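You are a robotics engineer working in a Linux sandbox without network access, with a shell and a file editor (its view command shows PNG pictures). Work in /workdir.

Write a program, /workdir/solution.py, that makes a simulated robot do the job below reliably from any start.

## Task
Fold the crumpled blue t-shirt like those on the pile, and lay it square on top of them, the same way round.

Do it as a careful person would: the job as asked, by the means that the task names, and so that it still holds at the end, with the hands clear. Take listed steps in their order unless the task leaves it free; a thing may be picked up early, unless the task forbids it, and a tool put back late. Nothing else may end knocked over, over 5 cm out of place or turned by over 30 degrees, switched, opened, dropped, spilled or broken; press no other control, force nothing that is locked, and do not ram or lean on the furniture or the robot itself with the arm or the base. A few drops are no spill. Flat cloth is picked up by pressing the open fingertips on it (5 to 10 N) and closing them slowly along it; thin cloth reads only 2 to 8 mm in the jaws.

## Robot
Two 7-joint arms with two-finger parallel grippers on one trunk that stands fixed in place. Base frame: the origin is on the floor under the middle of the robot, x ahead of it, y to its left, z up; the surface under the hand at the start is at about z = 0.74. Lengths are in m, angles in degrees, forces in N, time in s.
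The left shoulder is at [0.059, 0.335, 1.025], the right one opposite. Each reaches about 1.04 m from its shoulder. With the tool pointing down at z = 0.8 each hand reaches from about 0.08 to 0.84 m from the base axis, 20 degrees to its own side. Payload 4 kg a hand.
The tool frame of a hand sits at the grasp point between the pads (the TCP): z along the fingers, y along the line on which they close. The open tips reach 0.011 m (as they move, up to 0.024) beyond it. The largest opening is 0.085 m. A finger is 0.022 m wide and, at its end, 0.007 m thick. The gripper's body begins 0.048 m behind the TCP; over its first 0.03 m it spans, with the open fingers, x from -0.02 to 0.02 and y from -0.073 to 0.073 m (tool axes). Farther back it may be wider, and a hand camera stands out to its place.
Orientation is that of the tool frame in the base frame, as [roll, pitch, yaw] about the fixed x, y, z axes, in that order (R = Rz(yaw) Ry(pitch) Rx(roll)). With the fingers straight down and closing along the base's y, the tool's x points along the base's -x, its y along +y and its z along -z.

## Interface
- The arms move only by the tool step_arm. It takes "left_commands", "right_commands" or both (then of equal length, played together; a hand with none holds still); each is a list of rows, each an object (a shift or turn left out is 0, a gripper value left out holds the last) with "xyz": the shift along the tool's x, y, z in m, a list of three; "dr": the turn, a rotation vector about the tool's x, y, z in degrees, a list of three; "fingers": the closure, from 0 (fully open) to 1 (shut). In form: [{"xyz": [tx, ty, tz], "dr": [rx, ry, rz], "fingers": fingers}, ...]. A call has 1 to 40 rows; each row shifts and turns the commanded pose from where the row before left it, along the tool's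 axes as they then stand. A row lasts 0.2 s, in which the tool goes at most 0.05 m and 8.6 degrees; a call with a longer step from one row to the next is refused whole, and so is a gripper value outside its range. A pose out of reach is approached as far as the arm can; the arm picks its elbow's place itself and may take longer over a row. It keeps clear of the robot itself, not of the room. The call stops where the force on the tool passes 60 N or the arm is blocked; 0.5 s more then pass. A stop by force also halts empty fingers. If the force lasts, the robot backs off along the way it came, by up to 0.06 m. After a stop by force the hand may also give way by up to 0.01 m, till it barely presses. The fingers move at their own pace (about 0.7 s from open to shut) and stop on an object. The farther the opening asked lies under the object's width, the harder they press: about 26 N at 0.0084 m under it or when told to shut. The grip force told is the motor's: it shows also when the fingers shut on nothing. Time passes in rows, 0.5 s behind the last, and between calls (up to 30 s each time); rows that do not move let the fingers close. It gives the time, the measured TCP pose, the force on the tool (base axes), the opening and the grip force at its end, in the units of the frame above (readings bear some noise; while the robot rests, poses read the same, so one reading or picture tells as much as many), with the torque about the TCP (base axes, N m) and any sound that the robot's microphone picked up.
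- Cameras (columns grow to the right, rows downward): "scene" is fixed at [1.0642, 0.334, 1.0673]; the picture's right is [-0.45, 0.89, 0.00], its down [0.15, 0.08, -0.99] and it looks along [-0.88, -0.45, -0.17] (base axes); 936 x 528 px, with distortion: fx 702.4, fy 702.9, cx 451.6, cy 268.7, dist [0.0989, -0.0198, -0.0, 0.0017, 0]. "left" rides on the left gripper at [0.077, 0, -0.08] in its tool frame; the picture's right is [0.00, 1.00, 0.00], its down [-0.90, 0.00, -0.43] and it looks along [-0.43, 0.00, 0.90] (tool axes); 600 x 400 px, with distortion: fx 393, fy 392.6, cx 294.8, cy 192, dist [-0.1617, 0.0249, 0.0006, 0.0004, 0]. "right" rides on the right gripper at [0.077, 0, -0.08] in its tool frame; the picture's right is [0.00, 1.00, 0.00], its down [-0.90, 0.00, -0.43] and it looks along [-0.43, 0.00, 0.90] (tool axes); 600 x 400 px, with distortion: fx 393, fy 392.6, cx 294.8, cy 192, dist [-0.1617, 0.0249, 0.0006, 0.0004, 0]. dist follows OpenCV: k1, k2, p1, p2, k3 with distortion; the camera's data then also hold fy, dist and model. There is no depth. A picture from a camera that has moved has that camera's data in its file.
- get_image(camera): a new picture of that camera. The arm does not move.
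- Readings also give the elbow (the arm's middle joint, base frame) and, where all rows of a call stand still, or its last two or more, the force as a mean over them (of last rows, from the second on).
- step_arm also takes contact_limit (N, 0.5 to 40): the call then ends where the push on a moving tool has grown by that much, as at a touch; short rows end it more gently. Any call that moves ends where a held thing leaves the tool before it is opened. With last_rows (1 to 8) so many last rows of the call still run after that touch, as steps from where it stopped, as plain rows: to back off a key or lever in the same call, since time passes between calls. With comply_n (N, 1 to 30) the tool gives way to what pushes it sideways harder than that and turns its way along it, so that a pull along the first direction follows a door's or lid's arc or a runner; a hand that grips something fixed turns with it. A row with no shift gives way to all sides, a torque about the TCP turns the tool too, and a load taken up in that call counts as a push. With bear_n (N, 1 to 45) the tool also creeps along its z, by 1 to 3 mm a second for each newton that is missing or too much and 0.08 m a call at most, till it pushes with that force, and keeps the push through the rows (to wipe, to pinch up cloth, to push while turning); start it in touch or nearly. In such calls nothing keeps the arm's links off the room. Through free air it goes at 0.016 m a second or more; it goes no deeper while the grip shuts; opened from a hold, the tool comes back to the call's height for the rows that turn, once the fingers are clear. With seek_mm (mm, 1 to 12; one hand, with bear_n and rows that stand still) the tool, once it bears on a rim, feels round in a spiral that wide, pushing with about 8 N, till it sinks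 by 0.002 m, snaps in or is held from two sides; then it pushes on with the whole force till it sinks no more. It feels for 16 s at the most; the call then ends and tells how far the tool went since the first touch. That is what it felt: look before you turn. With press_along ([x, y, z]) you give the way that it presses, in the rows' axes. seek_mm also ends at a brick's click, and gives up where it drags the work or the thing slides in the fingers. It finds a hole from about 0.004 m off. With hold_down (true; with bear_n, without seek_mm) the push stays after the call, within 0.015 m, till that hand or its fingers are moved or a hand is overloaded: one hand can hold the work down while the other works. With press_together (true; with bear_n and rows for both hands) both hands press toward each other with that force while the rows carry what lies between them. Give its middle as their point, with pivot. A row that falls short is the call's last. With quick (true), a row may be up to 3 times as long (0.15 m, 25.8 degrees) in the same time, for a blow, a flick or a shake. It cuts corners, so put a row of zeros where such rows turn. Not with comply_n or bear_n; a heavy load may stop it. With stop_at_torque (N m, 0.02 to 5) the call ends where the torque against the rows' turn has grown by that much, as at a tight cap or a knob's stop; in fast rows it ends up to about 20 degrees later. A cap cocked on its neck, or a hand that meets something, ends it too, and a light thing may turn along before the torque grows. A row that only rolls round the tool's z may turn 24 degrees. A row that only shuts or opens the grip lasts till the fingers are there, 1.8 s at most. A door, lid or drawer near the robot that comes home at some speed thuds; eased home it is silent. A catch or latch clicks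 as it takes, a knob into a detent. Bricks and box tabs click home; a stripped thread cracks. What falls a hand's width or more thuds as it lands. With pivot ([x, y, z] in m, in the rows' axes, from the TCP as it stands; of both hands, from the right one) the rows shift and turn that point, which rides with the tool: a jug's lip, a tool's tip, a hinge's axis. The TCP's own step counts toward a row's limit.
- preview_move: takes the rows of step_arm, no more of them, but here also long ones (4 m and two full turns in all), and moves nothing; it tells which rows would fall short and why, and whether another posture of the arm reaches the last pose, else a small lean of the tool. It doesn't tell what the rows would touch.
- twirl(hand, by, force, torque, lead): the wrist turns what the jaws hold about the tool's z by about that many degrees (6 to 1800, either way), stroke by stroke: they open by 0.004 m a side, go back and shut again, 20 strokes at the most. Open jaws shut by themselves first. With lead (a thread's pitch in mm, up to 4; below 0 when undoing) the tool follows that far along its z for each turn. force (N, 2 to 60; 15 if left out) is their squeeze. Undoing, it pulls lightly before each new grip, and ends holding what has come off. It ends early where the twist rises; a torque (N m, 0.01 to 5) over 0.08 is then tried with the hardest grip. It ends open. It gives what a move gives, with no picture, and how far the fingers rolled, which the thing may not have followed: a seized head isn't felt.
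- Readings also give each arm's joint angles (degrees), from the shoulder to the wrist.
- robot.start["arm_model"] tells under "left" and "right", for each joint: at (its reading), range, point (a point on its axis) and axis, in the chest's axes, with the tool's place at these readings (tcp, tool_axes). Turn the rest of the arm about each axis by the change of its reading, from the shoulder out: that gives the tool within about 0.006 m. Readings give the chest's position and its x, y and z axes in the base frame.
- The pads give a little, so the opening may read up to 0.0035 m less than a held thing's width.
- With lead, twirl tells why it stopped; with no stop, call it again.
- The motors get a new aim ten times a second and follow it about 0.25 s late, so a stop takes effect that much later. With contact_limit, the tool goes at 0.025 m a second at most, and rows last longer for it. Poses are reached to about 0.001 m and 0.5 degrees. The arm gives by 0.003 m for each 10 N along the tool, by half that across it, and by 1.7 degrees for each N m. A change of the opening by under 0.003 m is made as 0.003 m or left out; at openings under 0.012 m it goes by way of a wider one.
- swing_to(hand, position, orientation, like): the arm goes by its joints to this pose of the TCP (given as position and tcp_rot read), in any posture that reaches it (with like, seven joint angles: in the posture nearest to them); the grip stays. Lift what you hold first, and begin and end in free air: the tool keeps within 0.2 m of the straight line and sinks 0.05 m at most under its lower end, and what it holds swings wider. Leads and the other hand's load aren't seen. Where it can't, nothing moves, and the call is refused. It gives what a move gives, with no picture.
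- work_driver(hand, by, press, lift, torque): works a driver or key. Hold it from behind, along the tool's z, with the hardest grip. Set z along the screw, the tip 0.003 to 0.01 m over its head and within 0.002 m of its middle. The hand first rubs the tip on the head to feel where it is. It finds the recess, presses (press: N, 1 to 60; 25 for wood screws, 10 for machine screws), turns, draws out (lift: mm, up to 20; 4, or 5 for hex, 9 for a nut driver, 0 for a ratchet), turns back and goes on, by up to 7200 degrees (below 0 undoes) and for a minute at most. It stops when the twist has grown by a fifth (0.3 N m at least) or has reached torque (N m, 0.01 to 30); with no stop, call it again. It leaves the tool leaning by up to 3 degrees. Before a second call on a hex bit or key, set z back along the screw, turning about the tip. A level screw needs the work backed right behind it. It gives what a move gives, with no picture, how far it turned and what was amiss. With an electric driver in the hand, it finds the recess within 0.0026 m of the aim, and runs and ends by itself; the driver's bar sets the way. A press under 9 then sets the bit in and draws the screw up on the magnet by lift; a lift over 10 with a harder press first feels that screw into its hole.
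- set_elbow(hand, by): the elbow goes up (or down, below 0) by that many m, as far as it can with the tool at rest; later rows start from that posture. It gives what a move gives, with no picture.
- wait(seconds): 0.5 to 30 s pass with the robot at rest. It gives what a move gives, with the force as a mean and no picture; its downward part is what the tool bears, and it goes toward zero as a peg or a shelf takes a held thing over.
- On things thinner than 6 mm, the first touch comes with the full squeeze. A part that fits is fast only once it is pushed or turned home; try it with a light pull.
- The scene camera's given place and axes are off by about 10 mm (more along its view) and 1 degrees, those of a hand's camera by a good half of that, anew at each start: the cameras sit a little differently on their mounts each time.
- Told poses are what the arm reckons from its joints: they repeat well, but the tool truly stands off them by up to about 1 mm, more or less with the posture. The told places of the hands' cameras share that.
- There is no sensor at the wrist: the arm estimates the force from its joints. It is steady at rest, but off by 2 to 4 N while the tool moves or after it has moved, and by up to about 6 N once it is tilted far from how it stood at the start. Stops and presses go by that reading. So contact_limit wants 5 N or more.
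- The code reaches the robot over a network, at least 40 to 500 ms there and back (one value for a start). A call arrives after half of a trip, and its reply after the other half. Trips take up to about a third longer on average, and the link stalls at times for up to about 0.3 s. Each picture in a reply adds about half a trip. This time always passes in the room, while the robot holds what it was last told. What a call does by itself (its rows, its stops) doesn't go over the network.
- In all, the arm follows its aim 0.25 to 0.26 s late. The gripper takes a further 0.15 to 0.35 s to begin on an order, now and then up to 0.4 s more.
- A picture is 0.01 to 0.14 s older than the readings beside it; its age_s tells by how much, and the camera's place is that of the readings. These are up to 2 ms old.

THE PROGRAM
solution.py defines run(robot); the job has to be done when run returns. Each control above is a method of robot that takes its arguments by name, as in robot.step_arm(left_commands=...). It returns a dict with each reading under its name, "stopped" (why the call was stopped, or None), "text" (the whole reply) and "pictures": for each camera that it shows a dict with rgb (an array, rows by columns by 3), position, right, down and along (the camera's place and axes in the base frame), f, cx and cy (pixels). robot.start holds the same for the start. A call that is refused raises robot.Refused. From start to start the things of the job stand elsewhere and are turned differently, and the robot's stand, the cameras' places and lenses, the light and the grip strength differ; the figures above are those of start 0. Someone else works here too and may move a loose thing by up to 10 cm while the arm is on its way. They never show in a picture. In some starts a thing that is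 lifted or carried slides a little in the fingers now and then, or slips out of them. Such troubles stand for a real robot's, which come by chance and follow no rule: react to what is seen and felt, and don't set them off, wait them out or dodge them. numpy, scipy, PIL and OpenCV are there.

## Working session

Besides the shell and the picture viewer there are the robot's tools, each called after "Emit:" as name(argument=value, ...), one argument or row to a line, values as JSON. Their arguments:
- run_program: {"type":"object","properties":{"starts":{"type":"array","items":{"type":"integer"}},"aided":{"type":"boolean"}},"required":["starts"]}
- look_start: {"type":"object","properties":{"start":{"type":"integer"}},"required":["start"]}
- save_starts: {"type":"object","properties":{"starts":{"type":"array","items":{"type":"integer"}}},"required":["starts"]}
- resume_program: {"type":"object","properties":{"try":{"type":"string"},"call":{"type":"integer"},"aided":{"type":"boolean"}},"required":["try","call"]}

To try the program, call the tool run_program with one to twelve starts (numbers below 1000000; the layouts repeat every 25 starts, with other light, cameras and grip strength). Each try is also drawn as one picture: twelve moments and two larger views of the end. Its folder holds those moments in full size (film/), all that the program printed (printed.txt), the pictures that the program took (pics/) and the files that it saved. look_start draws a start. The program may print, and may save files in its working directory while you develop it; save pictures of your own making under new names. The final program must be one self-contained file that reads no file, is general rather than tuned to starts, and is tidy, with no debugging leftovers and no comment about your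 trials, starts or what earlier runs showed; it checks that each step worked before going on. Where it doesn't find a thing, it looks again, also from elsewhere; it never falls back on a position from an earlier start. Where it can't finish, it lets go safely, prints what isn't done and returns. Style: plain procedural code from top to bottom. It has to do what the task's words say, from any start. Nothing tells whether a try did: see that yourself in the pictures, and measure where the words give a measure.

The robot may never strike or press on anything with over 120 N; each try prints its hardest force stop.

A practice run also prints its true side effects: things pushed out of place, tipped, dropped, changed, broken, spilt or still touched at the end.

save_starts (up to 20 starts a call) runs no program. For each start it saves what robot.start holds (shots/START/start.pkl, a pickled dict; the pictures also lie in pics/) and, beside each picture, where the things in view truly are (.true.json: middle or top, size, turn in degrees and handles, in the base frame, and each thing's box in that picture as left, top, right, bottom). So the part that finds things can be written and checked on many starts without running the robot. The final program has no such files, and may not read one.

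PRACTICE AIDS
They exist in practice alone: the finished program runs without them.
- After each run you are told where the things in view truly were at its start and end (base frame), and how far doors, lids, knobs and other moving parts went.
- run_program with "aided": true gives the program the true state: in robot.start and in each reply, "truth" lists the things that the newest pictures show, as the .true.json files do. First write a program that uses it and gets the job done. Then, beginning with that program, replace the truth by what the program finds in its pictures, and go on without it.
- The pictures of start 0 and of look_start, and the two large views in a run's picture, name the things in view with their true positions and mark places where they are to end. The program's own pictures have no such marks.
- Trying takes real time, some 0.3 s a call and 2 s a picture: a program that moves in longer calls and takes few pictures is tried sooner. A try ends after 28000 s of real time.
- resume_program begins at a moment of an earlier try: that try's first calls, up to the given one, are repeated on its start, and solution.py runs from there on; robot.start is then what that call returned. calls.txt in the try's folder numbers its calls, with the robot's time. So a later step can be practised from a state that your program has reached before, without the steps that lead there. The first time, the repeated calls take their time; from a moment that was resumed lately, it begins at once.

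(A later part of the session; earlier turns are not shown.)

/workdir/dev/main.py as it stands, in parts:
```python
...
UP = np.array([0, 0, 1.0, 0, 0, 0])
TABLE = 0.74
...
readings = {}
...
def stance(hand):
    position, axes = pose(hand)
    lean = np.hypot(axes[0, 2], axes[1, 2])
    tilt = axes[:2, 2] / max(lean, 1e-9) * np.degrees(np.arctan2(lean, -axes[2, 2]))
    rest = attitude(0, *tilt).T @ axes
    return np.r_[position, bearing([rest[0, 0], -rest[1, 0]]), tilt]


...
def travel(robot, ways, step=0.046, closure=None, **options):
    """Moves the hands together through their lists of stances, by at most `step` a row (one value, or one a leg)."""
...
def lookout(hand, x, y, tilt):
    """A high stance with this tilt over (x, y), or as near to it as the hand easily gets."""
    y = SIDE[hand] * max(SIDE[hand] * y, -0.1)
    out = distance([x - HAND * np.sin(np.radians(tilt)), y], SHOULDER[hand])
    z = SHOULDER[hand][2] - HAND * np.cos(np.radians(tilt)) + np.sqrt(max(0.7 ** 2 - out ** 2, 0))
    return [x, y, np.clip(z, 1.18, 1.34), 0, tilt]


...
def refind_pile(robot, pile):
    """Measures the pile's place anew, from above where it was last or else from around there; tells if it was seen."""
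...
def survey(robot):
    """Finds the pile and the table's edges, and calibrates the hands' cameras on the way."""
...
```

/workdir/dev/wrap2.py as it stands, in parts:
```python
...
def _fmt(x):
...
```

View /workdir/dev/m.png

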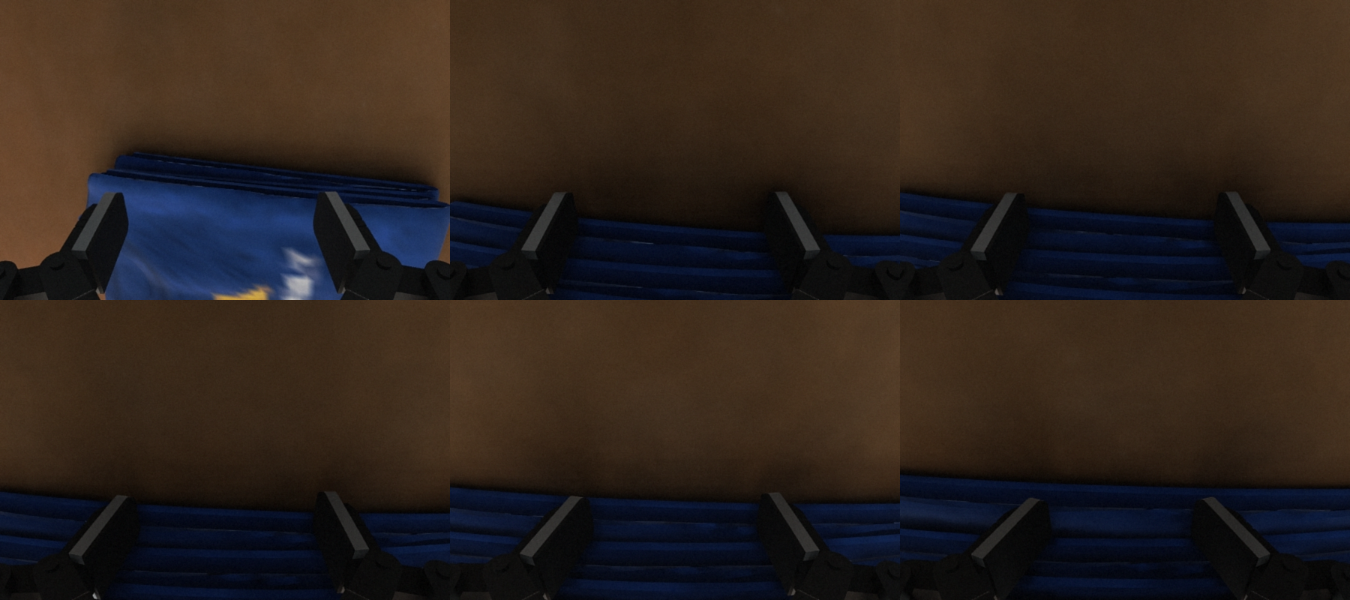

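```bash
cd /workdir && cat > dev/var_push.py <<'E'
def _variant(n):
    global _run
    lean, dz = [(20, 0.0015), (20, 0.004), (12, 0), (12, 0.003), (12, 0.006), (6, 0), (6, 0.004), (6, 0.008), (0, 0), (0, 0.004), (0, 0.008), (20, 0)][(n // 25) % 12]
    def _run(robot):
        readings.update(robot.start)
        table, pile = survey(robot)
        pile.update(shift=0.0, covered=False)
        print("kind", lean, dz)
        for way in (-1, 1):
            x, y = pile["frame"][:2]
            edge = y - way * pile["width"] / 2
            stops = [np.r_[x, edge + way * a, TABLE - 0.0095 + 0.011 * np.sin(np.radians(lean)) + dz, -90 * way, 0, way * lean] for a in (-0.045, 0, 0.05, 0.1, 0.15, 0.2, 0.16)]
            travel(robot, {"right": [stops[0] + 0.15 * UP], "left": [lookout("left", 0.5, 0.3, 30)]}, closure=0.0)
            travel(robot, {"right": stops[:2]}, [0.03, 0.015])
            F = []
            for s in stops[2:-1]:
                travel(robot, {"right": [s]}, 0.015); F.append((int(readings["right_force"][1]), int(readings["right_force"][2]), round(stance("right")[2] - s[2], 4)))
            print("forces", _fmt(F))
            travel(robot, {"right": [stops[-1], stops[-1] + 0.15 * UP]}, [0.015, 0.04])
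            pile["frame"] += [0, way * 0.2, 0]
            refind_pile(robot, pile)
E
cat dev/main.py dev/wrap2.py dev/var_push.py > solution.py; python3 dev/mock2.py 4 2>&1 | tail -3| cut -c1-330
```

```text
4 t=50 xf 0.30 [ 0.539 -0.44 ]
```

Emit:
run_program(
  starts=[604,629,654,679,704,729,754,779,804,829,854,879],
  aided=true,
)

```text
start 604: the program ran to its end; ended at 69 s after 28 calls; force stops 0; side effects: wt pile was pushed out of place; picture: runs/031_start604/film.png
truly, at the start (base frame, m): works t-shirt middle [0.523, 0.043, 0.77], its own corners (two of the hem, then the upper outer ends) [[0.451, 0.017, 0.742], [0.511, -0.067, 0.741], [0.605, 0.08, 0.741], [0.365, -0.03, 0.741]], the middle of its top edge [0.523, 0.077, 0.742], 16% lying open; folded works t-shirt middle [0.539, -0.44, 0.789], turned -90.0 degrees; folded works t-shirt middle [0.55, -0.432, 0.769], turned -89.0 degrees
truly, at the end (base frame, m): works t-shirt middle [0.523, 0.043, 0.77], its own corners (two of the hem, then the upper outer ends) [[0.451, 0.017, 0.742], [0.511, -0.067, 0.741], [0.605, 0.08, 0.741], [0.365, -0.03, 0.741]], the middle of its top edge [0.523, 0.077, 0.742], 16% lying open; folded works t-shirt middle [0.538, -0.58, 0.789], turned -92.0 degrees; folded works t-shirt middle [0.546, -0.579, 0.749], turned -92.0 degrees; folded works t-shirt middle [0.55, -0.575, 0.769], turned -90.0 degrees
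EXC Setback('stopped in row 3 (right hand): the held thing left the tool; the commanded pose is now the measured one')

start 629: the program ran to its end; ended at 43 s after 18 calls; force stops 0; side effects: wt pile was pushed out of place; picture: runs/031_start629/film.png
truly, at the start (base frame, m): works t-shirt middle [0.523, 0.043, 0.77], its own corners (two of the hem, then the upper outer ends) [[0.451, 0.017, 0.742], [0.511, -0.067, 0.741], [0.605, 0.079, 0.741], [0.365, -0.03, 0.741]], the middle of its top edge [0.523, 0.077, 0.742], 16% lying open; folded works t-shirt middle [0.539, -0.44, 0.789], turned -90.0 degrees; folded works t-shirt middle [0.55, -0.432, 0.769], turned -89.0 degrees; folded works t-shirt middle [0.546, -0.442, 0.749], turned -91.0 degrees
truly, at the end (base frame, m): works t-shirt middle [0.523, 0.043, 0.77], its own corners (two of the hem, then the upper outer ends) [[0.451, 0.017, 0.742], [0.511, -0.067, 0.741], [0.605, 0.079, 0.741], [0.365, -0.03, 0.741]], the middle of its top edge [0.523, 0.077, 0.742], 16% lying open; folded works t-shirt middle [0.553, -0.62, 0.749], turned -90.0 degrees; folded works t-shirt middle [0.552, -0.642, 0.769], turned -89.0 degrees; folded works t-shirt middle [0.541, -0.648, 0.789], turned -91.0 degrees
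EXC Setback('stopped in row 5 (right hand): the held thing left the tool; the commanded pose is now the measured one')

start 654: the program ran to its end; ended at 69 s after 31 calls; force stops 0; side effects: none; picture: runs/031_start654/film.png
truly, at the start (base frame, m): works t-shirt middle [0.523, 0.043, 0.77], its own corners (two of the hem, then the upper outer ends) [[0.451, 0.017, 0.742], [0.511, -0.067, 0.741], [0.605, 0.079, 0.741], [0.365, -0.03, 0.741]], the middle of its top edge [0.523, 0.077, 0.742], 16% lying open; folded works t-shirt middle [0.539, -0.44, 0.789], turned -90.0 degrees; folded works t-shirt middle [0.55, -0.432, 0.769], turned -89.0 degrees; folded works t-shirt middle [0.546, -0.442, 0.749], turned -91.0 degrees
truly, at the end (base frame, m): works t-shirt middle [0.523, 0.043, 0.77], its own corners (two of the hem, then the upper outer ends) [[0.451, 0.017, 0.742], [0.511, -0.067, 0.741], [0.605, 0.079, 0.741], [0.365, -0.03, 0.741]], the middle of its top edge [0.523, 0.077, 0.742], 16% lying open

start 679: the program ran to its end; ended at 79 s after 31 calls; force stops 0; side effects: none; picture: runs/031_start679/film.png
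truly, at the start (base frame, m): works t-shirt middle [0.523, 0.043, 0.77], its own corners (two of the hem, then the upper outer ends) [[0.451, 0.017, 0.742], [0.511, -0.067, 0.741], [0.605, 0.079, 0.741], [0.365, -0.03, 0.741]], the middle of its top edge [0.523, 0.077, 0.742], 16% lying open; folded works t-shirt middle [0.539, -0.44, 0.789], turned -90.0 degrees; folded works t-shirt middle [0.55, -0.432, 0.769], turned -89.0 degrees; folded works t-shirt middle [0.546, -0.442, 0.749], turned -91.0 degrees
truly, at the end (base frame, m): works t-shirt middle [0.523, 0.043, 0.77], its own corners (two of the hem, then the upper outer ends) [[0.451, 0.017, 0.742], [0.511, -0.067, 0.741], [0.605, 0.079, 0.741], [0.365, -0.03, 0.741]], the middle of its top edge [0.523, 0.077, 0.742], 16% lying open

start 704: the program ran to its end; ended at 72 s after 31 calls; force stops 0; side effects: none; picture: runs/031_start704/film.png
truly, at the start (base frame, m): works t-shirt middle [0.523, 0.043, 0.77], its own corners (two of the hem, then the upper outer ends) [[0.451, 0.017, 0.742], [0.511, -0.067, 0.741], [0.605, 0.08, 0.741], [0.365, -0.03, 0.741]], the middle of its top edge [0.523, 0.077, 0.742], 16% lying open; folded works t-shirt middle [0.539, -0.44, 0.789], turned -90.0 degrees; folded works t-shirt middle [0.55, -0.432, 0.769], turned -89.0 degrees; folded works t-shirt middle [0.546, -0.442, 0.749], turned -91.0 degrees
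truly, at the end (base frame, m): works t-shirt middle [0.523, 0.043, 0.77], its own corners (two of the hem, then the upper outer ends) [[0.451, 0.017, 0.742], [0.511, -0.067, 0.741], [0.605, 0.08, 0.741], [0.365, -0.03, 0.741]], the middle of its top edge [0.523, 0.077, 0.742], 16% lying open

start 729: the program ran to its end; ended at 77 s after 31 calls; force stops 0; side effects: none; picture: runs/031_start729/film.png
truly, at the start (base frame, m): works t-shirt middle [0.523, 0.043, 0.77], its own corners (two of the hem, then the upper outer ends) [[0.451, 0.017, 0.742], [0.511, -0.067, 0.741], [0.605, 0.079, 0.741], [0.365, -0.03, 0.741]], the middle of its top edge [0.523, 0.077, 0.742], 16% lying open; folded works t-shirt middle [0.539, -0.44, 0.789], turned -90.0 degrees; folded works t-shirt middle [0.55, -0.432, 0.769], turned -89.0 degrees; folded works t-shirt middle [0.546, -0.442, 0.749], turned -91.0 degrees
truly, at the end (base frame, m): works t-shirt middle [0.523, 0.043, 0.77], its own corners (two of the hem, then the upper outer ends) [[0.451, 0.017, 0.742], [0.511, -0.067, 0.741], [0.605, 0.079, 0.741], [0.365, -0.03, 0.741]], the middle of its top edge [0.523, 0.077, 0.742], 16% lying open

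start 754: the program ran to its end; ended at 76 s after 31 calls; force stops 0; side effects: none; picture: runs/031_start754/film.png
truly, at the start (base frame, m): works t-shirt middle [0.523, 0.043, 0.77], its own corners (two of the hem, then the upper outer ends) [[0.451, 0.017, 0.742], [0.511, -0.067, 0.741], [0.605, 0.079, 0.741], [0.365, -0.03, 0.741]], the middle of its top edge [0.523, 0.077, 0.742], 16% lying open; folded works t-shirt middle [0.539, -0.44, 0.789], turned -90.0 degrees; folded works t-shirt middle [0.55, -0.432, 0.769], turned -89.0 degrees; folded works t-shirt middle [0.546, -0.442, 0.749], turned -91.0 degrees
truly, at the end (base frame, m): works t-shirt middle [0.523, 0.043, 0.77], its own corners (two of the hem, then the upper outer ends) [[0.451, 0.017, 0.742], [0.511, -0.067, 0.741], [0.605, 0.079, 0.741], [0.365, -0.03, 0.741]], the middle of its top edge [0.523, 0.077, 0.742], 16% lying open

start 779: the program ran to its end; ended at 54 s after 21 calls; force stops 0; side effects: wt pile was pushed out of place; picture: runs/031_start779/film.png
truly, at the start (base frame, m): works t-shirt middle [0.523, 0.043, 0.77], its own corners (two of the hem, then the upper outer ends) [[0.451, 0.017, 0.742], [0.511, -0.067, 0.741], [0.605, 0.08, 0.741], [0.365, -0.03, 0.741]], the middle of its top edge [0.523, 0.077, 0.742], 16% lying open; folded works t-shirt middle [0.539, -0.44, 0.789], turned -90.0 degrees; folded works t-shirt middle [0.55, -0.432, 0.769], turned -89.0 degrees; folded works t-shirt middle [0.546, -0.442, 0.749], turned -91.0 degrees
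truly, at the end (base frame, m): works t-shirt middle [0.523, 0.043, 0.77], its own corners (two of the hem, then the upper outer ends) [[0.451, 0.017, 0.742], [0.511, -0.067, 0.741], [0.605, 0.08, 0.741], [0.365, -0.03, 0.741]], the middle of its top edge [0.523, 0.077, 0.742], 16% lying open; folded works t-shirt middle [0.551, -0.617, 0.749], turned -91.0 degrees; folded works t-shirt middle [0.537, -0.653, 0.789], turned -92.0 degrees; folded works t-shirt middle [0.55, -0.649, 0.769], turned -91.0 degrees
EXC Setback('stopped in row 6 (right hand): the held thing left the tool; the commanded pose is now the measured one')

start 804: the program ran to its end; ended at 81 s after 34 calls; force stops 0; side effects: none; picture: runs/031_start804/film.png
truly, at the start (base frame, m): works t-shirt middle [0.523, 0.043, 0.77], its own corners (two of the hem, then the upper outer ends) [[0.451, 0.017, 0.742], [0.511, -0.067, 0.741], [0.605, 0.08, 0.741], [0.365, -0.03, 0.741]], the middle of its top edge [0.523, 0.077, 0.742], 16% lying open; folded works t-shirt middle [0.539, -0.44, 0.789], turned -90.0 degrees; folded works t-shirt middle [0.55, -0.432, 0.769], turned -89.0 degrees
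truly, at the end (base frame, m): works t-shirt middle [0.523, 0.043, 0.77], its own corners (two of the hem, then the upper outer ends) [[0.451, 0.017, 0.742], [0.511, -0.067, 0.741], [0.605, 0.08, 0.741], [0.365, -0.03, 0.741]], the middle of its top edge [0.523, 0.077, 0.742], 16% lying open

start 829: the program ran to its end; ended at 83 s after 34 calls; force stops 0; side effects: none; picture: runs/031_start829/film.png
truly, at the start (base frame, m): works t-shirt middle [0.523, 0.043, 0.77], its own corners (two of the hem, then the upper outer ends) [[0.451, 0.017, 0.742], [0.511, -0.067, 0.741], [0.605, 0.079, 0.741], [0.365, -0.03, 0.741]], the middle of its top edge [0.523, 0.077, 0.742], 16% lying open; folded works t-shirt middle [0.539, -0.44, 0.789], turned -90.0 degrees; folded works t-shirt middle [0.55, -0.432, 0.769], turned -89.0 degrees; folded works t-shirt middle [0.546, -0.442, 0.749], turned -91.0 degrees
truly, at the end (base frame, m): works t-shirt middle [0.523, 0.043, 0.77], its own corners (two of the hem, then the upper outer ends) [[0.451, 0.017, 0.742], [0.511, -0.067, 0.741], [0.605, 0.079, 0.741], [0.365, -0.03, 0.741]], the middle of its top edge [0.523, 0.077, 0.742], 16% lying open

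start 854: the program ran to its end; ended at 73 s after 31 calls; force stops 0; side effects: none; picture: runs/031_start854/film.png
truly, at the start (base frame, m): works t-shirt middle [0.523, 0.043, 0.77], its own corners (two of the hem, then the upper outer ends) [[0.451, 0.017, 0.742], [0.511, -0.067, 0.741], [0.605, 0.079, 0.741], [0.365, -0.03, 0.741]], the middle of its top edge [0.523, 0.077, 0.742], 16% lying open; folded works t-shirt middle [0.539, -0.44, 0.789], turned -90.0 degrees; folded works t-shirt middle [0.55, -0.432, 0.769], turned -89.0 degrees; folded works t-shirt middle [0.546, -0.442, 0.749], turned -91.0 degrees
truly, at the end (base frame, m): works t-shirt middle [0.523, 0.043, 0.77], its own corners (two of the hem, then the upper outer ends) [[0.451, 0.017, 0.742], [0.511, -0.067, 0.741], [0.605, 0.079, 0.741], [0.365, -0.03, 0.741]], the middle of its top edge [0.523, 0.077, 0.742], 16% lying open

start 879: the program ran to its end; ended at 74 s after 34 calls; force stops 0; side effects: none; picture: runs/031_start879/film.png
truly, at the start (base frame, m): works t-shirt middle [0.523, 0.043, 0.77], its own corners (two of the hem, then the upper outer ends) [[0.451, 0.017, 0.742], [0.511, -0.067, 0.741], [0.605, 0.08, 0.741], [0.365, -0.03, 0.741]], the middle of its top edge [0.523, 0.077, 0.742], 16% lying open; folded works t-shirt middle [0.539, -0.44, 0.789], turned -90.0 degrees; folded works t-shirt middle [0.55, -0.432, 0.769], turned -89.0 degrees; folded works t-shirt middle [0.546, -0.442, 0.749], turned -91.0 degrees
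truly, at the end (base frame, m): works t-shirt middle [0.523, 0.043, 0.77], its own corners (two of the hem, then the upper outer ends) [[0.451, 0.017, 0.742], [0.511, -0.067, 0.741], [0.605, 0.08, 0.741], [0.365, -0.03, 0.741]], the middle of its top edge [0.523, 0.077, 0.742], 16% lying open
```

```bash
cd /workdir; for d in runs/031_*; do grep -E '^kind|^forces' $d/log.txt | sed 's/forces/   /' | cut -c1-130;  sed -n '/^kind/,$p' $d/log.txt | grep '< pile_outline' | cut -c16-130 | sed 's/^/         /; s/length.*width/w/; s/top: [0-9.]*, //'; done
```

```text
kind 20 0.0015
    ((3, 0, 0.001), (4, 0, 0.001), (3, 1, 0.000), (3, -1, -0.001))
         {frame: [0.534, -0.655, 0.223], w: 0.274, logo: (-0.006, -0.005)}
kind 20 0.004
    ((5, 2, 0.002), (11, 9, 0.004), (17, 21, 0.006), (27, 35, 0.008))
kind 12 0
    ((3, 0, 0.000), (3, 0, 0.001), (3, 1, -0.001), (3, 1, 0.001))
    ((-1, 1, -0.001), (-2, 1, 0.001), (-3, 1, 0.001), (-3, 2, -0.000))
         {frame: [0.536, -0.654, 0.661], w: 0.276, logo: (-0.007, 0.001)}
         {frame: [0.532, -0.446, 1.461], w: 0.276, logo: (-0.007, 0.001)}
kind 12 0.003
    ((5, 1, 0.001), (6, 1, 0.001), (3, 0, -0.000), (3, 2, 0.000))
    ((-6, 0, 0.001), (-6, 3, 0.001), (-6, 0, -0.000), (-5, 0, -0.001))
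         {frame: [0.534, -0.655, 0.222], w: 0.274, logo: (-0.006, 0.001)}
         {frame: [0.532, -0.449, 1.164], w: 0.274, logo: (-0.007, 0.001)}
kind 12 0.006
    ((4, 2, 0.001), (4, 0, 0.001), (9, 7, 0.003), (12, 11, 0.004))
    ((-6, 1, 0.002), (-9, 6, 0.004), (-15, 13, 0.005), (-19, 22, 0.006))
         {frame: [0.537, -0.653, 0.0], w: 0.274, logo: (-0.006, 0.000)}
         {frame: [0.541, -0.45, -0.728], w: 0.276, logo: (-0.007, 0.002)}
kind 6 0
    ((4, -1, 0.000), (5, -1, 0.001), (4, 0, -0.000), (6, 1, 0.000))
    ((-2, 0, 0.000), (-4, 0, -0.000), (-2, -1, -0.000), (-3, -1, 0.000))
         {frame: [0.534, -0.656, 0.19], w: 0.276, logo: (-0.007, 0.000)}
         {frame: [0.531, -0.444, 0.827], w: 0.274, logo: (-0.007, 0.001)}
kind 6 0.004
    ((1, 1, -0.000), (3, 0, 0.001), (6, 2, 0.001), (1, 2, 0.000))
    ((-4, 3, 0.001), (-3, 1, 0.000), (-4, 0, 0.000), (-4, 1, -0.000))
         {frame: [0.535, -0.66, 0.349], w: 0.274, logo: (-0.006, 0.001)}
         {frame: [0.535, -0.448, 0.349], w: 0.274, logo: (-0.007, 0.001)}
kind 6 0.008
    ((2, 0, 0.001), (10, 11, 0.005), (16, 20, 0.006), (22, 33, 0.006))
kind 0 0
    ((5, -1, 0.000), (3, 1, 0.001), (6, 1, 0.000), (5, 1, -0.000))
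    ((-4, 3, 0.001), (-4, 3, 0.001), (-4, 6, 0.001), (-6, 4, 0.000))
         {frame: [0.534, -0.66, -0.063], w: 0.276, logo: (-0.006, 0.000)}
         {frame: [0.531, -0.443, 0.983], w: 0.274, logo: (-0.007, 0.001)}
kind 0 0.004
    ((3, 1, 0.001), (3, 1, 0.000), (3, 0, 0.000), (3, 1, -0.000))
    ((-4, 2, 0.001), (-2, 1, 0.000), (-3, 2, 0.001), (-5, 2, 0.000))
         {frame: [0.536, -0.657, 0.255], w: 0.278, logo: (-0.007, 0.000)}
         {frame: [0.533, -0.439, 0.784], w: 0.274, logo: (-0.006, 0.001)}
kind 0 0.008
    ((3, 3, 0.001), (2, 5, 0.001), (3, 6, -0.000), (5, 3, -0.000))
    ((-5, 2, 0.002), (-6, 2, 0.000), (-4, 2, -0.000), (-4, 2, -0.000))
         {frame: [0.536, -0.661, -0.064], w: 0.276, logo: (-0.007, -0.005)}
         {frame: [0.532, -0.443, 1.578], w: 0.274, logo: (-0.006, -0.002)}
kind 20 0
    ((5, 0, 0.001), (5, 0, 0.001), (5, -1, -0.000), (7, 1, 0.000))
    ((-8, 5, 0.004), (-13, 12, 0.004), (-14, 13, 0.003), (-16, 16, 0.002))
         {frame: [0.537, -0.653, 0.603], w: 0.274, logo: (-0.006, -0.003)}
         {frame: [0.538, -0.449, -4.719], w: 0.273, logo: (-0.007, 0.001)}
```

```bash
cd /workdir; wc -l dev/main.py; cat dev/mk.sh; cat dev/var.py; ls runs | tail -5; sed -n 1,330p dev/main.py
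```

```text
902 dev/main.py
#!/bin/bash
cd /workdir; cat dev/main.py dev/wrap2.py dev/var.py > solution.py
def _variant(n):
    global PATIENCE
    PATIENCE = 700
031_start779
031_start804
031_start829
031_start854
031_start879
"""Spreads the crumpled t-shirt out, folds it like those on the pile and lays it on them.

A stance of a hand is [x, y, z of its fingertips, yaw, tilt to +x, tilt to +y]; with all angles 0 the fingers
point down and close along y.
A frame on the table is [x, y, angle]; places in it are given as (along, across), across being to the left.
"""
import cv2
import numpy as np
from scipy import ndimage
from scipy.optimize import least_squares
from scipy.spatial import cKDTree
from scipy.spatial.transform import Rotation

HANDS = ("left", "right")
SIDE = {"left": 1, "right": -1}
OTHER = {"left": "right", "right": "left"}
SHOULDER = {"left": np.array([0.059, 0.335, 1.025]), "right": np.array([0.059, -0.335, 1.025])}
UPPER_ARM, FOREARM, HAND, FINGERTIP = 0.421, 0.314, 0.332, 0.022
FAR_REACH = 0.945
UP = np.array([0, 0, 1.0, 0, 0, 0])
TABLE = 0.74
HELD = 0.0015
PATIENCE = 1800

# The flat shirt, along from the tips of its collar and across from its middle.
LENGTH, HALF_WIDTH = 0.685, 0.236
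SLEEVE_TIP = (0.162, 0.354)
COLLAR_LINE = ((0.022, 0.0), (0.018, 0.04), (0.0, 0.075), (0.018, 0.095))
SHOULDER_LINE = ((0.033, 0.13), (0.06, 0.19))

CELL = 0.002
GRID = np.dstack(np.meshgrid(np.arange(1.2, 0.05, -CELL), np.arange(1.25, -1.15, -CELL), indexing="ij"))

readings = {}
mounts = {hand: np.zeros(6) for hand in HANDS}


class Setback(Exception):
    """A step did not work."""


# Frames

def place(frame, along, across):
    c, s = np.cos(np.radians(frame[2])), np.sin(np.radians(frame[2]))
    return np.stack([frame[0] + c * along - s * across, frame[1] + s * along + c * across], axis=-1)


def measure(frame, points):
    c, s = np.cos(np.radians(frame[2])), np.sin(np.radians(frame[2]))
    x, y = points[..., 0] - frame[0], points[..., 1] - frame[1]
    return c * x + s * y, c * y - s * x


def bearing(vector):
    return np.degrees(np.arctan2(vector[1], vector[0]))


def distance(a, b):
    return np.linalg.norm(np.asarray(a)[..., :2] - np.asarray(b)[..., :2], axis=-1)


def beyond(pile, points):
    """How far points lie outside the pile's outline (below 0: inside)."""
    along, across = measure(pile["frame"], points)
    return np.maximum(np.abs(along) - pile["length"] / 2, np.abs(across) - pile["width"] / 2)


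# Moving the arms

def pose(hand):
    """The place of the fingertips and the tool's axes."""
    axes = Rotation.from_euler("xyz", readings[hand + "_tcp_rot"], degrees=True).as_matrix()
    return readings[hand + "_position"] + FINGERTIP * axes[:, 2], axes


def attitude(yaw, tilt_x, tilt_y):
    turn = Rotation.from_rotvec([tilt_y, -tilt_x, 0], degrees=True) * Rotation.from_euler("z", yaw, degrees=True)
    return turn.as_matrix() @ np.diag([1.0, -1.0, -1.0])


def stance(hand):
    position, axes = pose(hand)
    lean = np.hypot(axes[0, 2], axes[1, 2])
    tilt = axes[:2, 2] / max(lean, 1e-9) * np.degrees(np.arctan2(lean, -axes[2, 2]))
    rest = attitude(0, *tilt).T @ axes
    return np.r_[position, bearing([rest[0, 0], -rest[1, 0]]), tilt]


def holds(hand):
    return HELD <= readings[hand + "_gripper_width"] < 0.02


def wound_up(hand):
    """Whether the shoulder has crept so far round that it may soon come to its end."""
    joints = readings[hand + "_joint angles"]
    return abs(joints[0]) > 80 or abs(joints[2]) > 45


def within_reach(hand, wanted):
    """The stance, tilted toward or away from the shoulder as the arm needs, and by how much it still misses."""
    wanted = np.r_[wanted, np.zeros(6 - len(wanted))]
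    arm = wanted[:3] - SHOULDER[hand]
    added = np.arange(-50, 121, 0.5)
    tilt = wanted[4:] + added[:, None] * arm[:2] / np.linalg.norm(arm[:2])
    lean = np.radians(np.linalg.norm(tilt, axis=1)) + 1e-9
    fingers = np.column_stack([np.radians(tilt) * (np.sin(lean) / lean)[:, None], -np.cos(lean)])
    wrist = arm - HAND * fingers
    span = np.linalg.norm(wrist, axis=1)
    outward = wrist / span[:, None]
    upward = np.array([0, 0, 1.0]) - outward * outward[:, 2:]
    upward /= np.linalg.norm(upward, axis=1)[:, None]
    forearm = np.arccos(np.clip((span ** 2 + FOREARM ** 2 - UPPER_ARM ** 2) / (2 * span * FOREARM), -1, 1))
    bend = np.degrees(np.arctan2(-(fingers * upward).sum(1), (fingers * outward).sum(1)) - forearm)
    too_flat = np.degrees(lean) - 55 - 350 * max(wanted[2] - TABLE - 0.027, 0)
    miss = (np.maximum(span - 0.71, 0) + np.maximum(0.28 - span, 0)
            + 0.005 * np.maximum(np.abs(bend - 59) - 47, 0) + 0.02 * np.maximum(too_flat, 0))
    best = np.argmin(3000 * miss + np.abs(added))
    return np.r_[wanted[:4], tilt[best]], miss[best]


def play(robot, tracks, **options):
    """Runs each hand's track of (position, axes, closure) in one call and tells why it stopped, if it did."""
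    commands = {}
    for hand, track in tracks.items():
        position, axes = pose(hand)
        rows = commands[hand + "_commands"] = []
        for next_position, next_axes, closure in track:
            shift = next_position - position - FINGERTIP * (next_axes[:, 2] - axes[:, 2])
            rows.append({"xyz": (axes.T @ shift).tolist(),
                         "dr": Rotation.from_matrix(axes.T @ next_axes).as_rotvec(degrees=True).tolist()})
            if closure is not None:
                rows[-1]["fingers"] = closure
            position, axes = next_position, next_axes
    try:
        readings.update(robot.step_arm(**commands, **options))
    except robot.Refused as refusal:
        raise Setback(f"a move was refused: {refusal}")
    return readings["stopped"]


def travel(robot, ways, step=0.046, closure=None, **options):
    """Moves the hands together through their lists of stances, by at most `step` a row (one value, or one a leg)."""
    legs = len(next(iter(ways.values())))
    marks = np.linspace(0, legs, 30 * legs + 1)
    paths, rows = {}, 0
    for hand, way in ways.items():
        corners = np.vstack([stance(hand)] + [np.r_[goal, np.zeros(6 - len(goal))] for goal in way])
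        path = np.column_stack([np.interp(marks, np.arange(legs + 1), column) for column in corners.T])
        path = paths[hand] = np.vstack([path[0]] + [within_reach(hand, goal)[0] for goal in path[1:]])
        turns = Rotation.from_matrix([attitude(*goal[3:]) for goal in path])
        shifts = np.linalg.norm(np.diff(path[:, :3], axis=0), axis=1) / np.repeat(np.broadcast_to(step, legs), 30)
        rows = np.maximum(rows, np.maximum(shifts, np.degrees((turns[:-1].inv() * turns[1:]).magnitude()) / 8))
    clock = np.r_[0, np.cumsum(rows + 1e-6)]
    ticks = np.linspace(0, clock[-1], int(clock[-1]) + 2)
    tracks = {}
    for hand, path in paths.items():
        goals = np.column_stack([np.interp(ticks, clock, column) for column in path.T])
        tracks[hand] = [(goal[:3], attitude(*goal[3:]), closure) for goal in goals]
    for first in range(1, len(ticks), 39):
        stopped = play(robot, {hand: track[max(first - 1, 1):first + 39] for hand, track in tracks.items()}, **options)
        if stopped and "contact_limit" in options:
            return
        if stopped and closure is None:
            raise Setback(stopped)
        if stopped:
            break
    if any(np.linalg.norm(pose(hand)[0] - path[-1, :3]) > 0.04 for hand, path in paths.items()):
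        raise Setback("a hand did not get to its place")


def face_forward(robot):
    """Swings each arm in front of its shoulder, with the hand's camera on the far side of the fingers."""
    for hand in sorted(HANDS, key=lambda hand: SIDE[hand] * stance(hand)[1]):
        for height in (1.1, 1.2, 1.0):
            try:
                readings.update(robot.swing_to(hand=hand, position=[0.45, SHOULDER[hand][1], height],
                                               orientation=[180, 0, 0], like=[0, 8, 0, 93, 0, 79, 0]))
                break
            except robot.Refused:
                continue


def release(robot, hands, onward=(0.0, 0.0), rise=0.06, closure=0.6):
    """Opens the fingers, strokes on by `onward` to lay the loose end flat, and rises."""
    shifts = [np.zeros(3)]
    if np.any(onward):
        shifts += [np.r_[onward, 0] * k / 3 for k in (1, 2, 3)]
    shifts += [np.r_[onward, rise * k / 3] for k in (1, 2, 3)]
    for _ in range(2):
        if not play(robot, {hand: [(pose(hand)[0] + shift, pose(hand)[1], closure) for shift in shifts] for hand in hands}):
            return


def pinch(robot, spots, toward, closure=0.5, press=8, height=TABLE):
    """Takes up the cloth at each hand's (place, yaw); a hand that misses tries again a little nearer to `toward`."""
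    for hover in (0.08, 0.02, 0.02):
        ways = {}
        for hand, (spot, yaw) in spots.items():
            goal = within_reach(hand, [*spot, height + 0.02, yaw])[0]
            lean = np.hypot(*goal[4:])
            if lean > 6 and abs(yaw) < 45:
                goal[3] = bearing(spot - SHOULDER[hand][:2])
            goal[2] = height + 0.009 + 0.011 * np.sin(np.radians(lean))
            ways[hand] = [goal + hover * UP, goal]
        travel(robot, ways, closure=closure)
        down = -np.mean([pose(hand)[1][2] for hand in spots], axis=0)
        play(robot, {hand: [(*pose(hand), amount) for amount in [closure] * 5 + [1.0] * 2] for hand in spots},
             bear_n=press, press_along=(down / np.linalg.norm(down)).tolist())
        spots = {hand: (spot + 0.008 * (toward - spot) / distance(toward, spot), yaw)
                 for hand, (spot, yaw) in spots.items() if not holds(hand)}
        if not spots:
            return
        release(robot, spots, rise=0.02, closure=closure)
    raise Setback("the fingers found no cloth")


def carry(robot, ways, step=0.046):
    """Travels with cloth in the hands and checks that it is still there."""
    travel(robot, ways, step)
    if not all(holds(hand) for hand in ways):
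        raise Setback("the cloth slipped out of the fingers")


def carry_over(robot, goals, lift):
    """Carries the pinched cloth in an arch to each hand's goal, ending `lift` higher than it began."""
    ways = {}
    for hand, goal in goals.items():
        shift = np.r_[goal - stance(hand)[:2], 0, 0, 0, 0]
        ways[hand] = [stance(hand) + k * shift + UP * (0.4 * np.linalg.norm(shift) * np.sin(np.pi * k) ** 0.9 + k * lift)
                      for k in (0.1, 0.3, 0.5, 0.7, 0.9, 0.9999)]
    carry(robot, ways, 0.03)


def abreast(frame, gap, stops, yaw=0):
    """Ways for both hands, `gap` apart across the frame, through stops given as (along, z)."""
    return {hand: [[*place(frame, along, SIDE[hand] * gap / 2), z, frame[2] + SIDE[hand] * yaw] for along, z in stops]
            for hand in HANDS}


def hand_gap():
    return distance(stance("left"), stance("right"))


# Pictures as maps of the table

def camera_axes(picture):
    return np.column_stack([picture["right"], picture["down"], picture["along"]])


def remounted(picture, error):
    """The picture with its camera turned and shifted by the error of its mount."""
    axes = camera_axes(picture) @ Rotation.from_rotvec(error[:3]).as_matrix()
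    return dict(picture, position=picture["position"] + camera_axes(picture) @ error[3:],
                right=axes[:, 0], down=axes[:, 1], along=axes[:, 2])


def take_picture(robot, hand):
    return dict(robot.get_image(camera=hand)["pictures"][hand], hand=hand)


def rectified(picture, z):
    """The picture as a map of the level plane at z, with where it is seen and the picture's row of each cell."""
    picture = remounted(picture, mounts[picture["hand"]])
    rays = (np.dstack([GRID, np.full(GRID.shape[:2], z)]) - picture["position"]) @ camera_axes(picture)
    x, y = np.moveaxis(rays[..., :2] / np.maximum(rays[..., 2:], 1e-3), 2, 0)
    k1, k2, p1, p2, k3 = picture["dist"]
    r2 = x * x + y * y
    radial = 1 + r2 * (k1 + r2 * (k2 + r2 * k3))
    u = picture["f"] * (x * radial + 2 * p1 * x * y + p2 * (r2 + 2 * x * x)) + picture["cx"]
    v = picture["fy"] * (y * radial + p1 * (r2 + 2 * y * y) + 2 * p2 * x * y) + picture["cy"]
    rows, columns = picture["rgb"].shape[:2]
    seen = (rays[..., 2] > 0.02) & (r2 < 1.6) & (u >= 0) & (u <= columns - 1) & (v >= 0) & (v <= rows - 1)
    image = cv2.remap(picture["rgb"].astype(np.float32), u.astype(np.float32), v.astype(np.float32), cv2.INTER_LINEAR)
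    return image * seen[..., None], seen, v / rows


def blueness(image):
    image = cv2.GaussianBlur(image, (0, 0), 0.8)
    return (image[..., 2] - image[..., 0]) / (image[..., 2] + image[..., 0] + 30)


def morph(mask, operation, cells):
    disk = cv2.getStructuringElement(cv2.MORPH_ELLIPSE, (cells, cells))
    return cv2.morphologyEx(mask.astype(np.uint8), operation, disk) > 0


def plan_view(pictures, z):
    """One map from several pictures: each cell from the nearest camera whose own fingers don't hide it."""
    plan, best = np.zeros(GRID.shape[:2] + (3,), np.float32), np.full(GRID.shape[:2], np.inf)
    for picture in pictures:
        image, seen, row = rectified(picture, z)
        fingers = morph(morph((np.abs(blueness(image)) < 0.15) & (row > 0.55), cv2.MORPH_OPEN, 7), cv2.MORPH_DILATE, 15)
        cost = distance(GRID, picture["position"]) / (picture["position"][2] - z) + 3 * fingers
        use = seen & (cost < best)
        plan[use], best[use] = image[use], cost[use]
    return plan


def cloth_mask(image):
    blue = blueness(image)
    mask = (blue > 0.05) & morph(blue > 0.25, cv2.MORPH_DILATE, 5)
    return ndimage.binary_fill_holes(morph(mask, cv2.MORPH_OPEN, 3))


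def largest(mask):
    labels, count = ndimage.label(mask)
    return labels == 1 + np.argmax(np.bincount(labels.ravel())[1:]) if count else mask


def outline(mask):
    contour = max(cv2.findContours(mask.astype(np.uint8), cv2.RETR_EXTERNAL, cv2.CHAIN_APPROX_NONE)[0], key=cv2.contourArea)
    return GRID[contour[:, 0, 1], contour[:, 0, 0]]


def find_logo(image, mask):
    return largest(morph(mask, cv2.MORPH_ERODE, 9) & (blueness(image) < -0.1) & (image[..., 1] > 0.7 * image[..., 0]))


def find_print(image, mask):
    """The frame of the shirt's print, at the yellow logo and pointing to the collar, or None."""
    logo = find_logo(image, mask)
    if logo.sum() * CELL ** 2 < 0.0003:
        return None
    middle = GRID[logo].mean(0)
    text = morph(mask, cv2.MORPH_ERODE, 9) & ~morph(logo, cv2.MORPH_DILATE, 7) & (distance(GRID, middle) < 0.13)
    text &= (blueness(image) < 0.2) & (image[..., 1] > 0.6 * np.median(image[..., 1][logo]))
    if text.sum() * CELL ** 2 < 0.0003:
        return None
    points = GRID[text] - GRID[text].mean(0)
```

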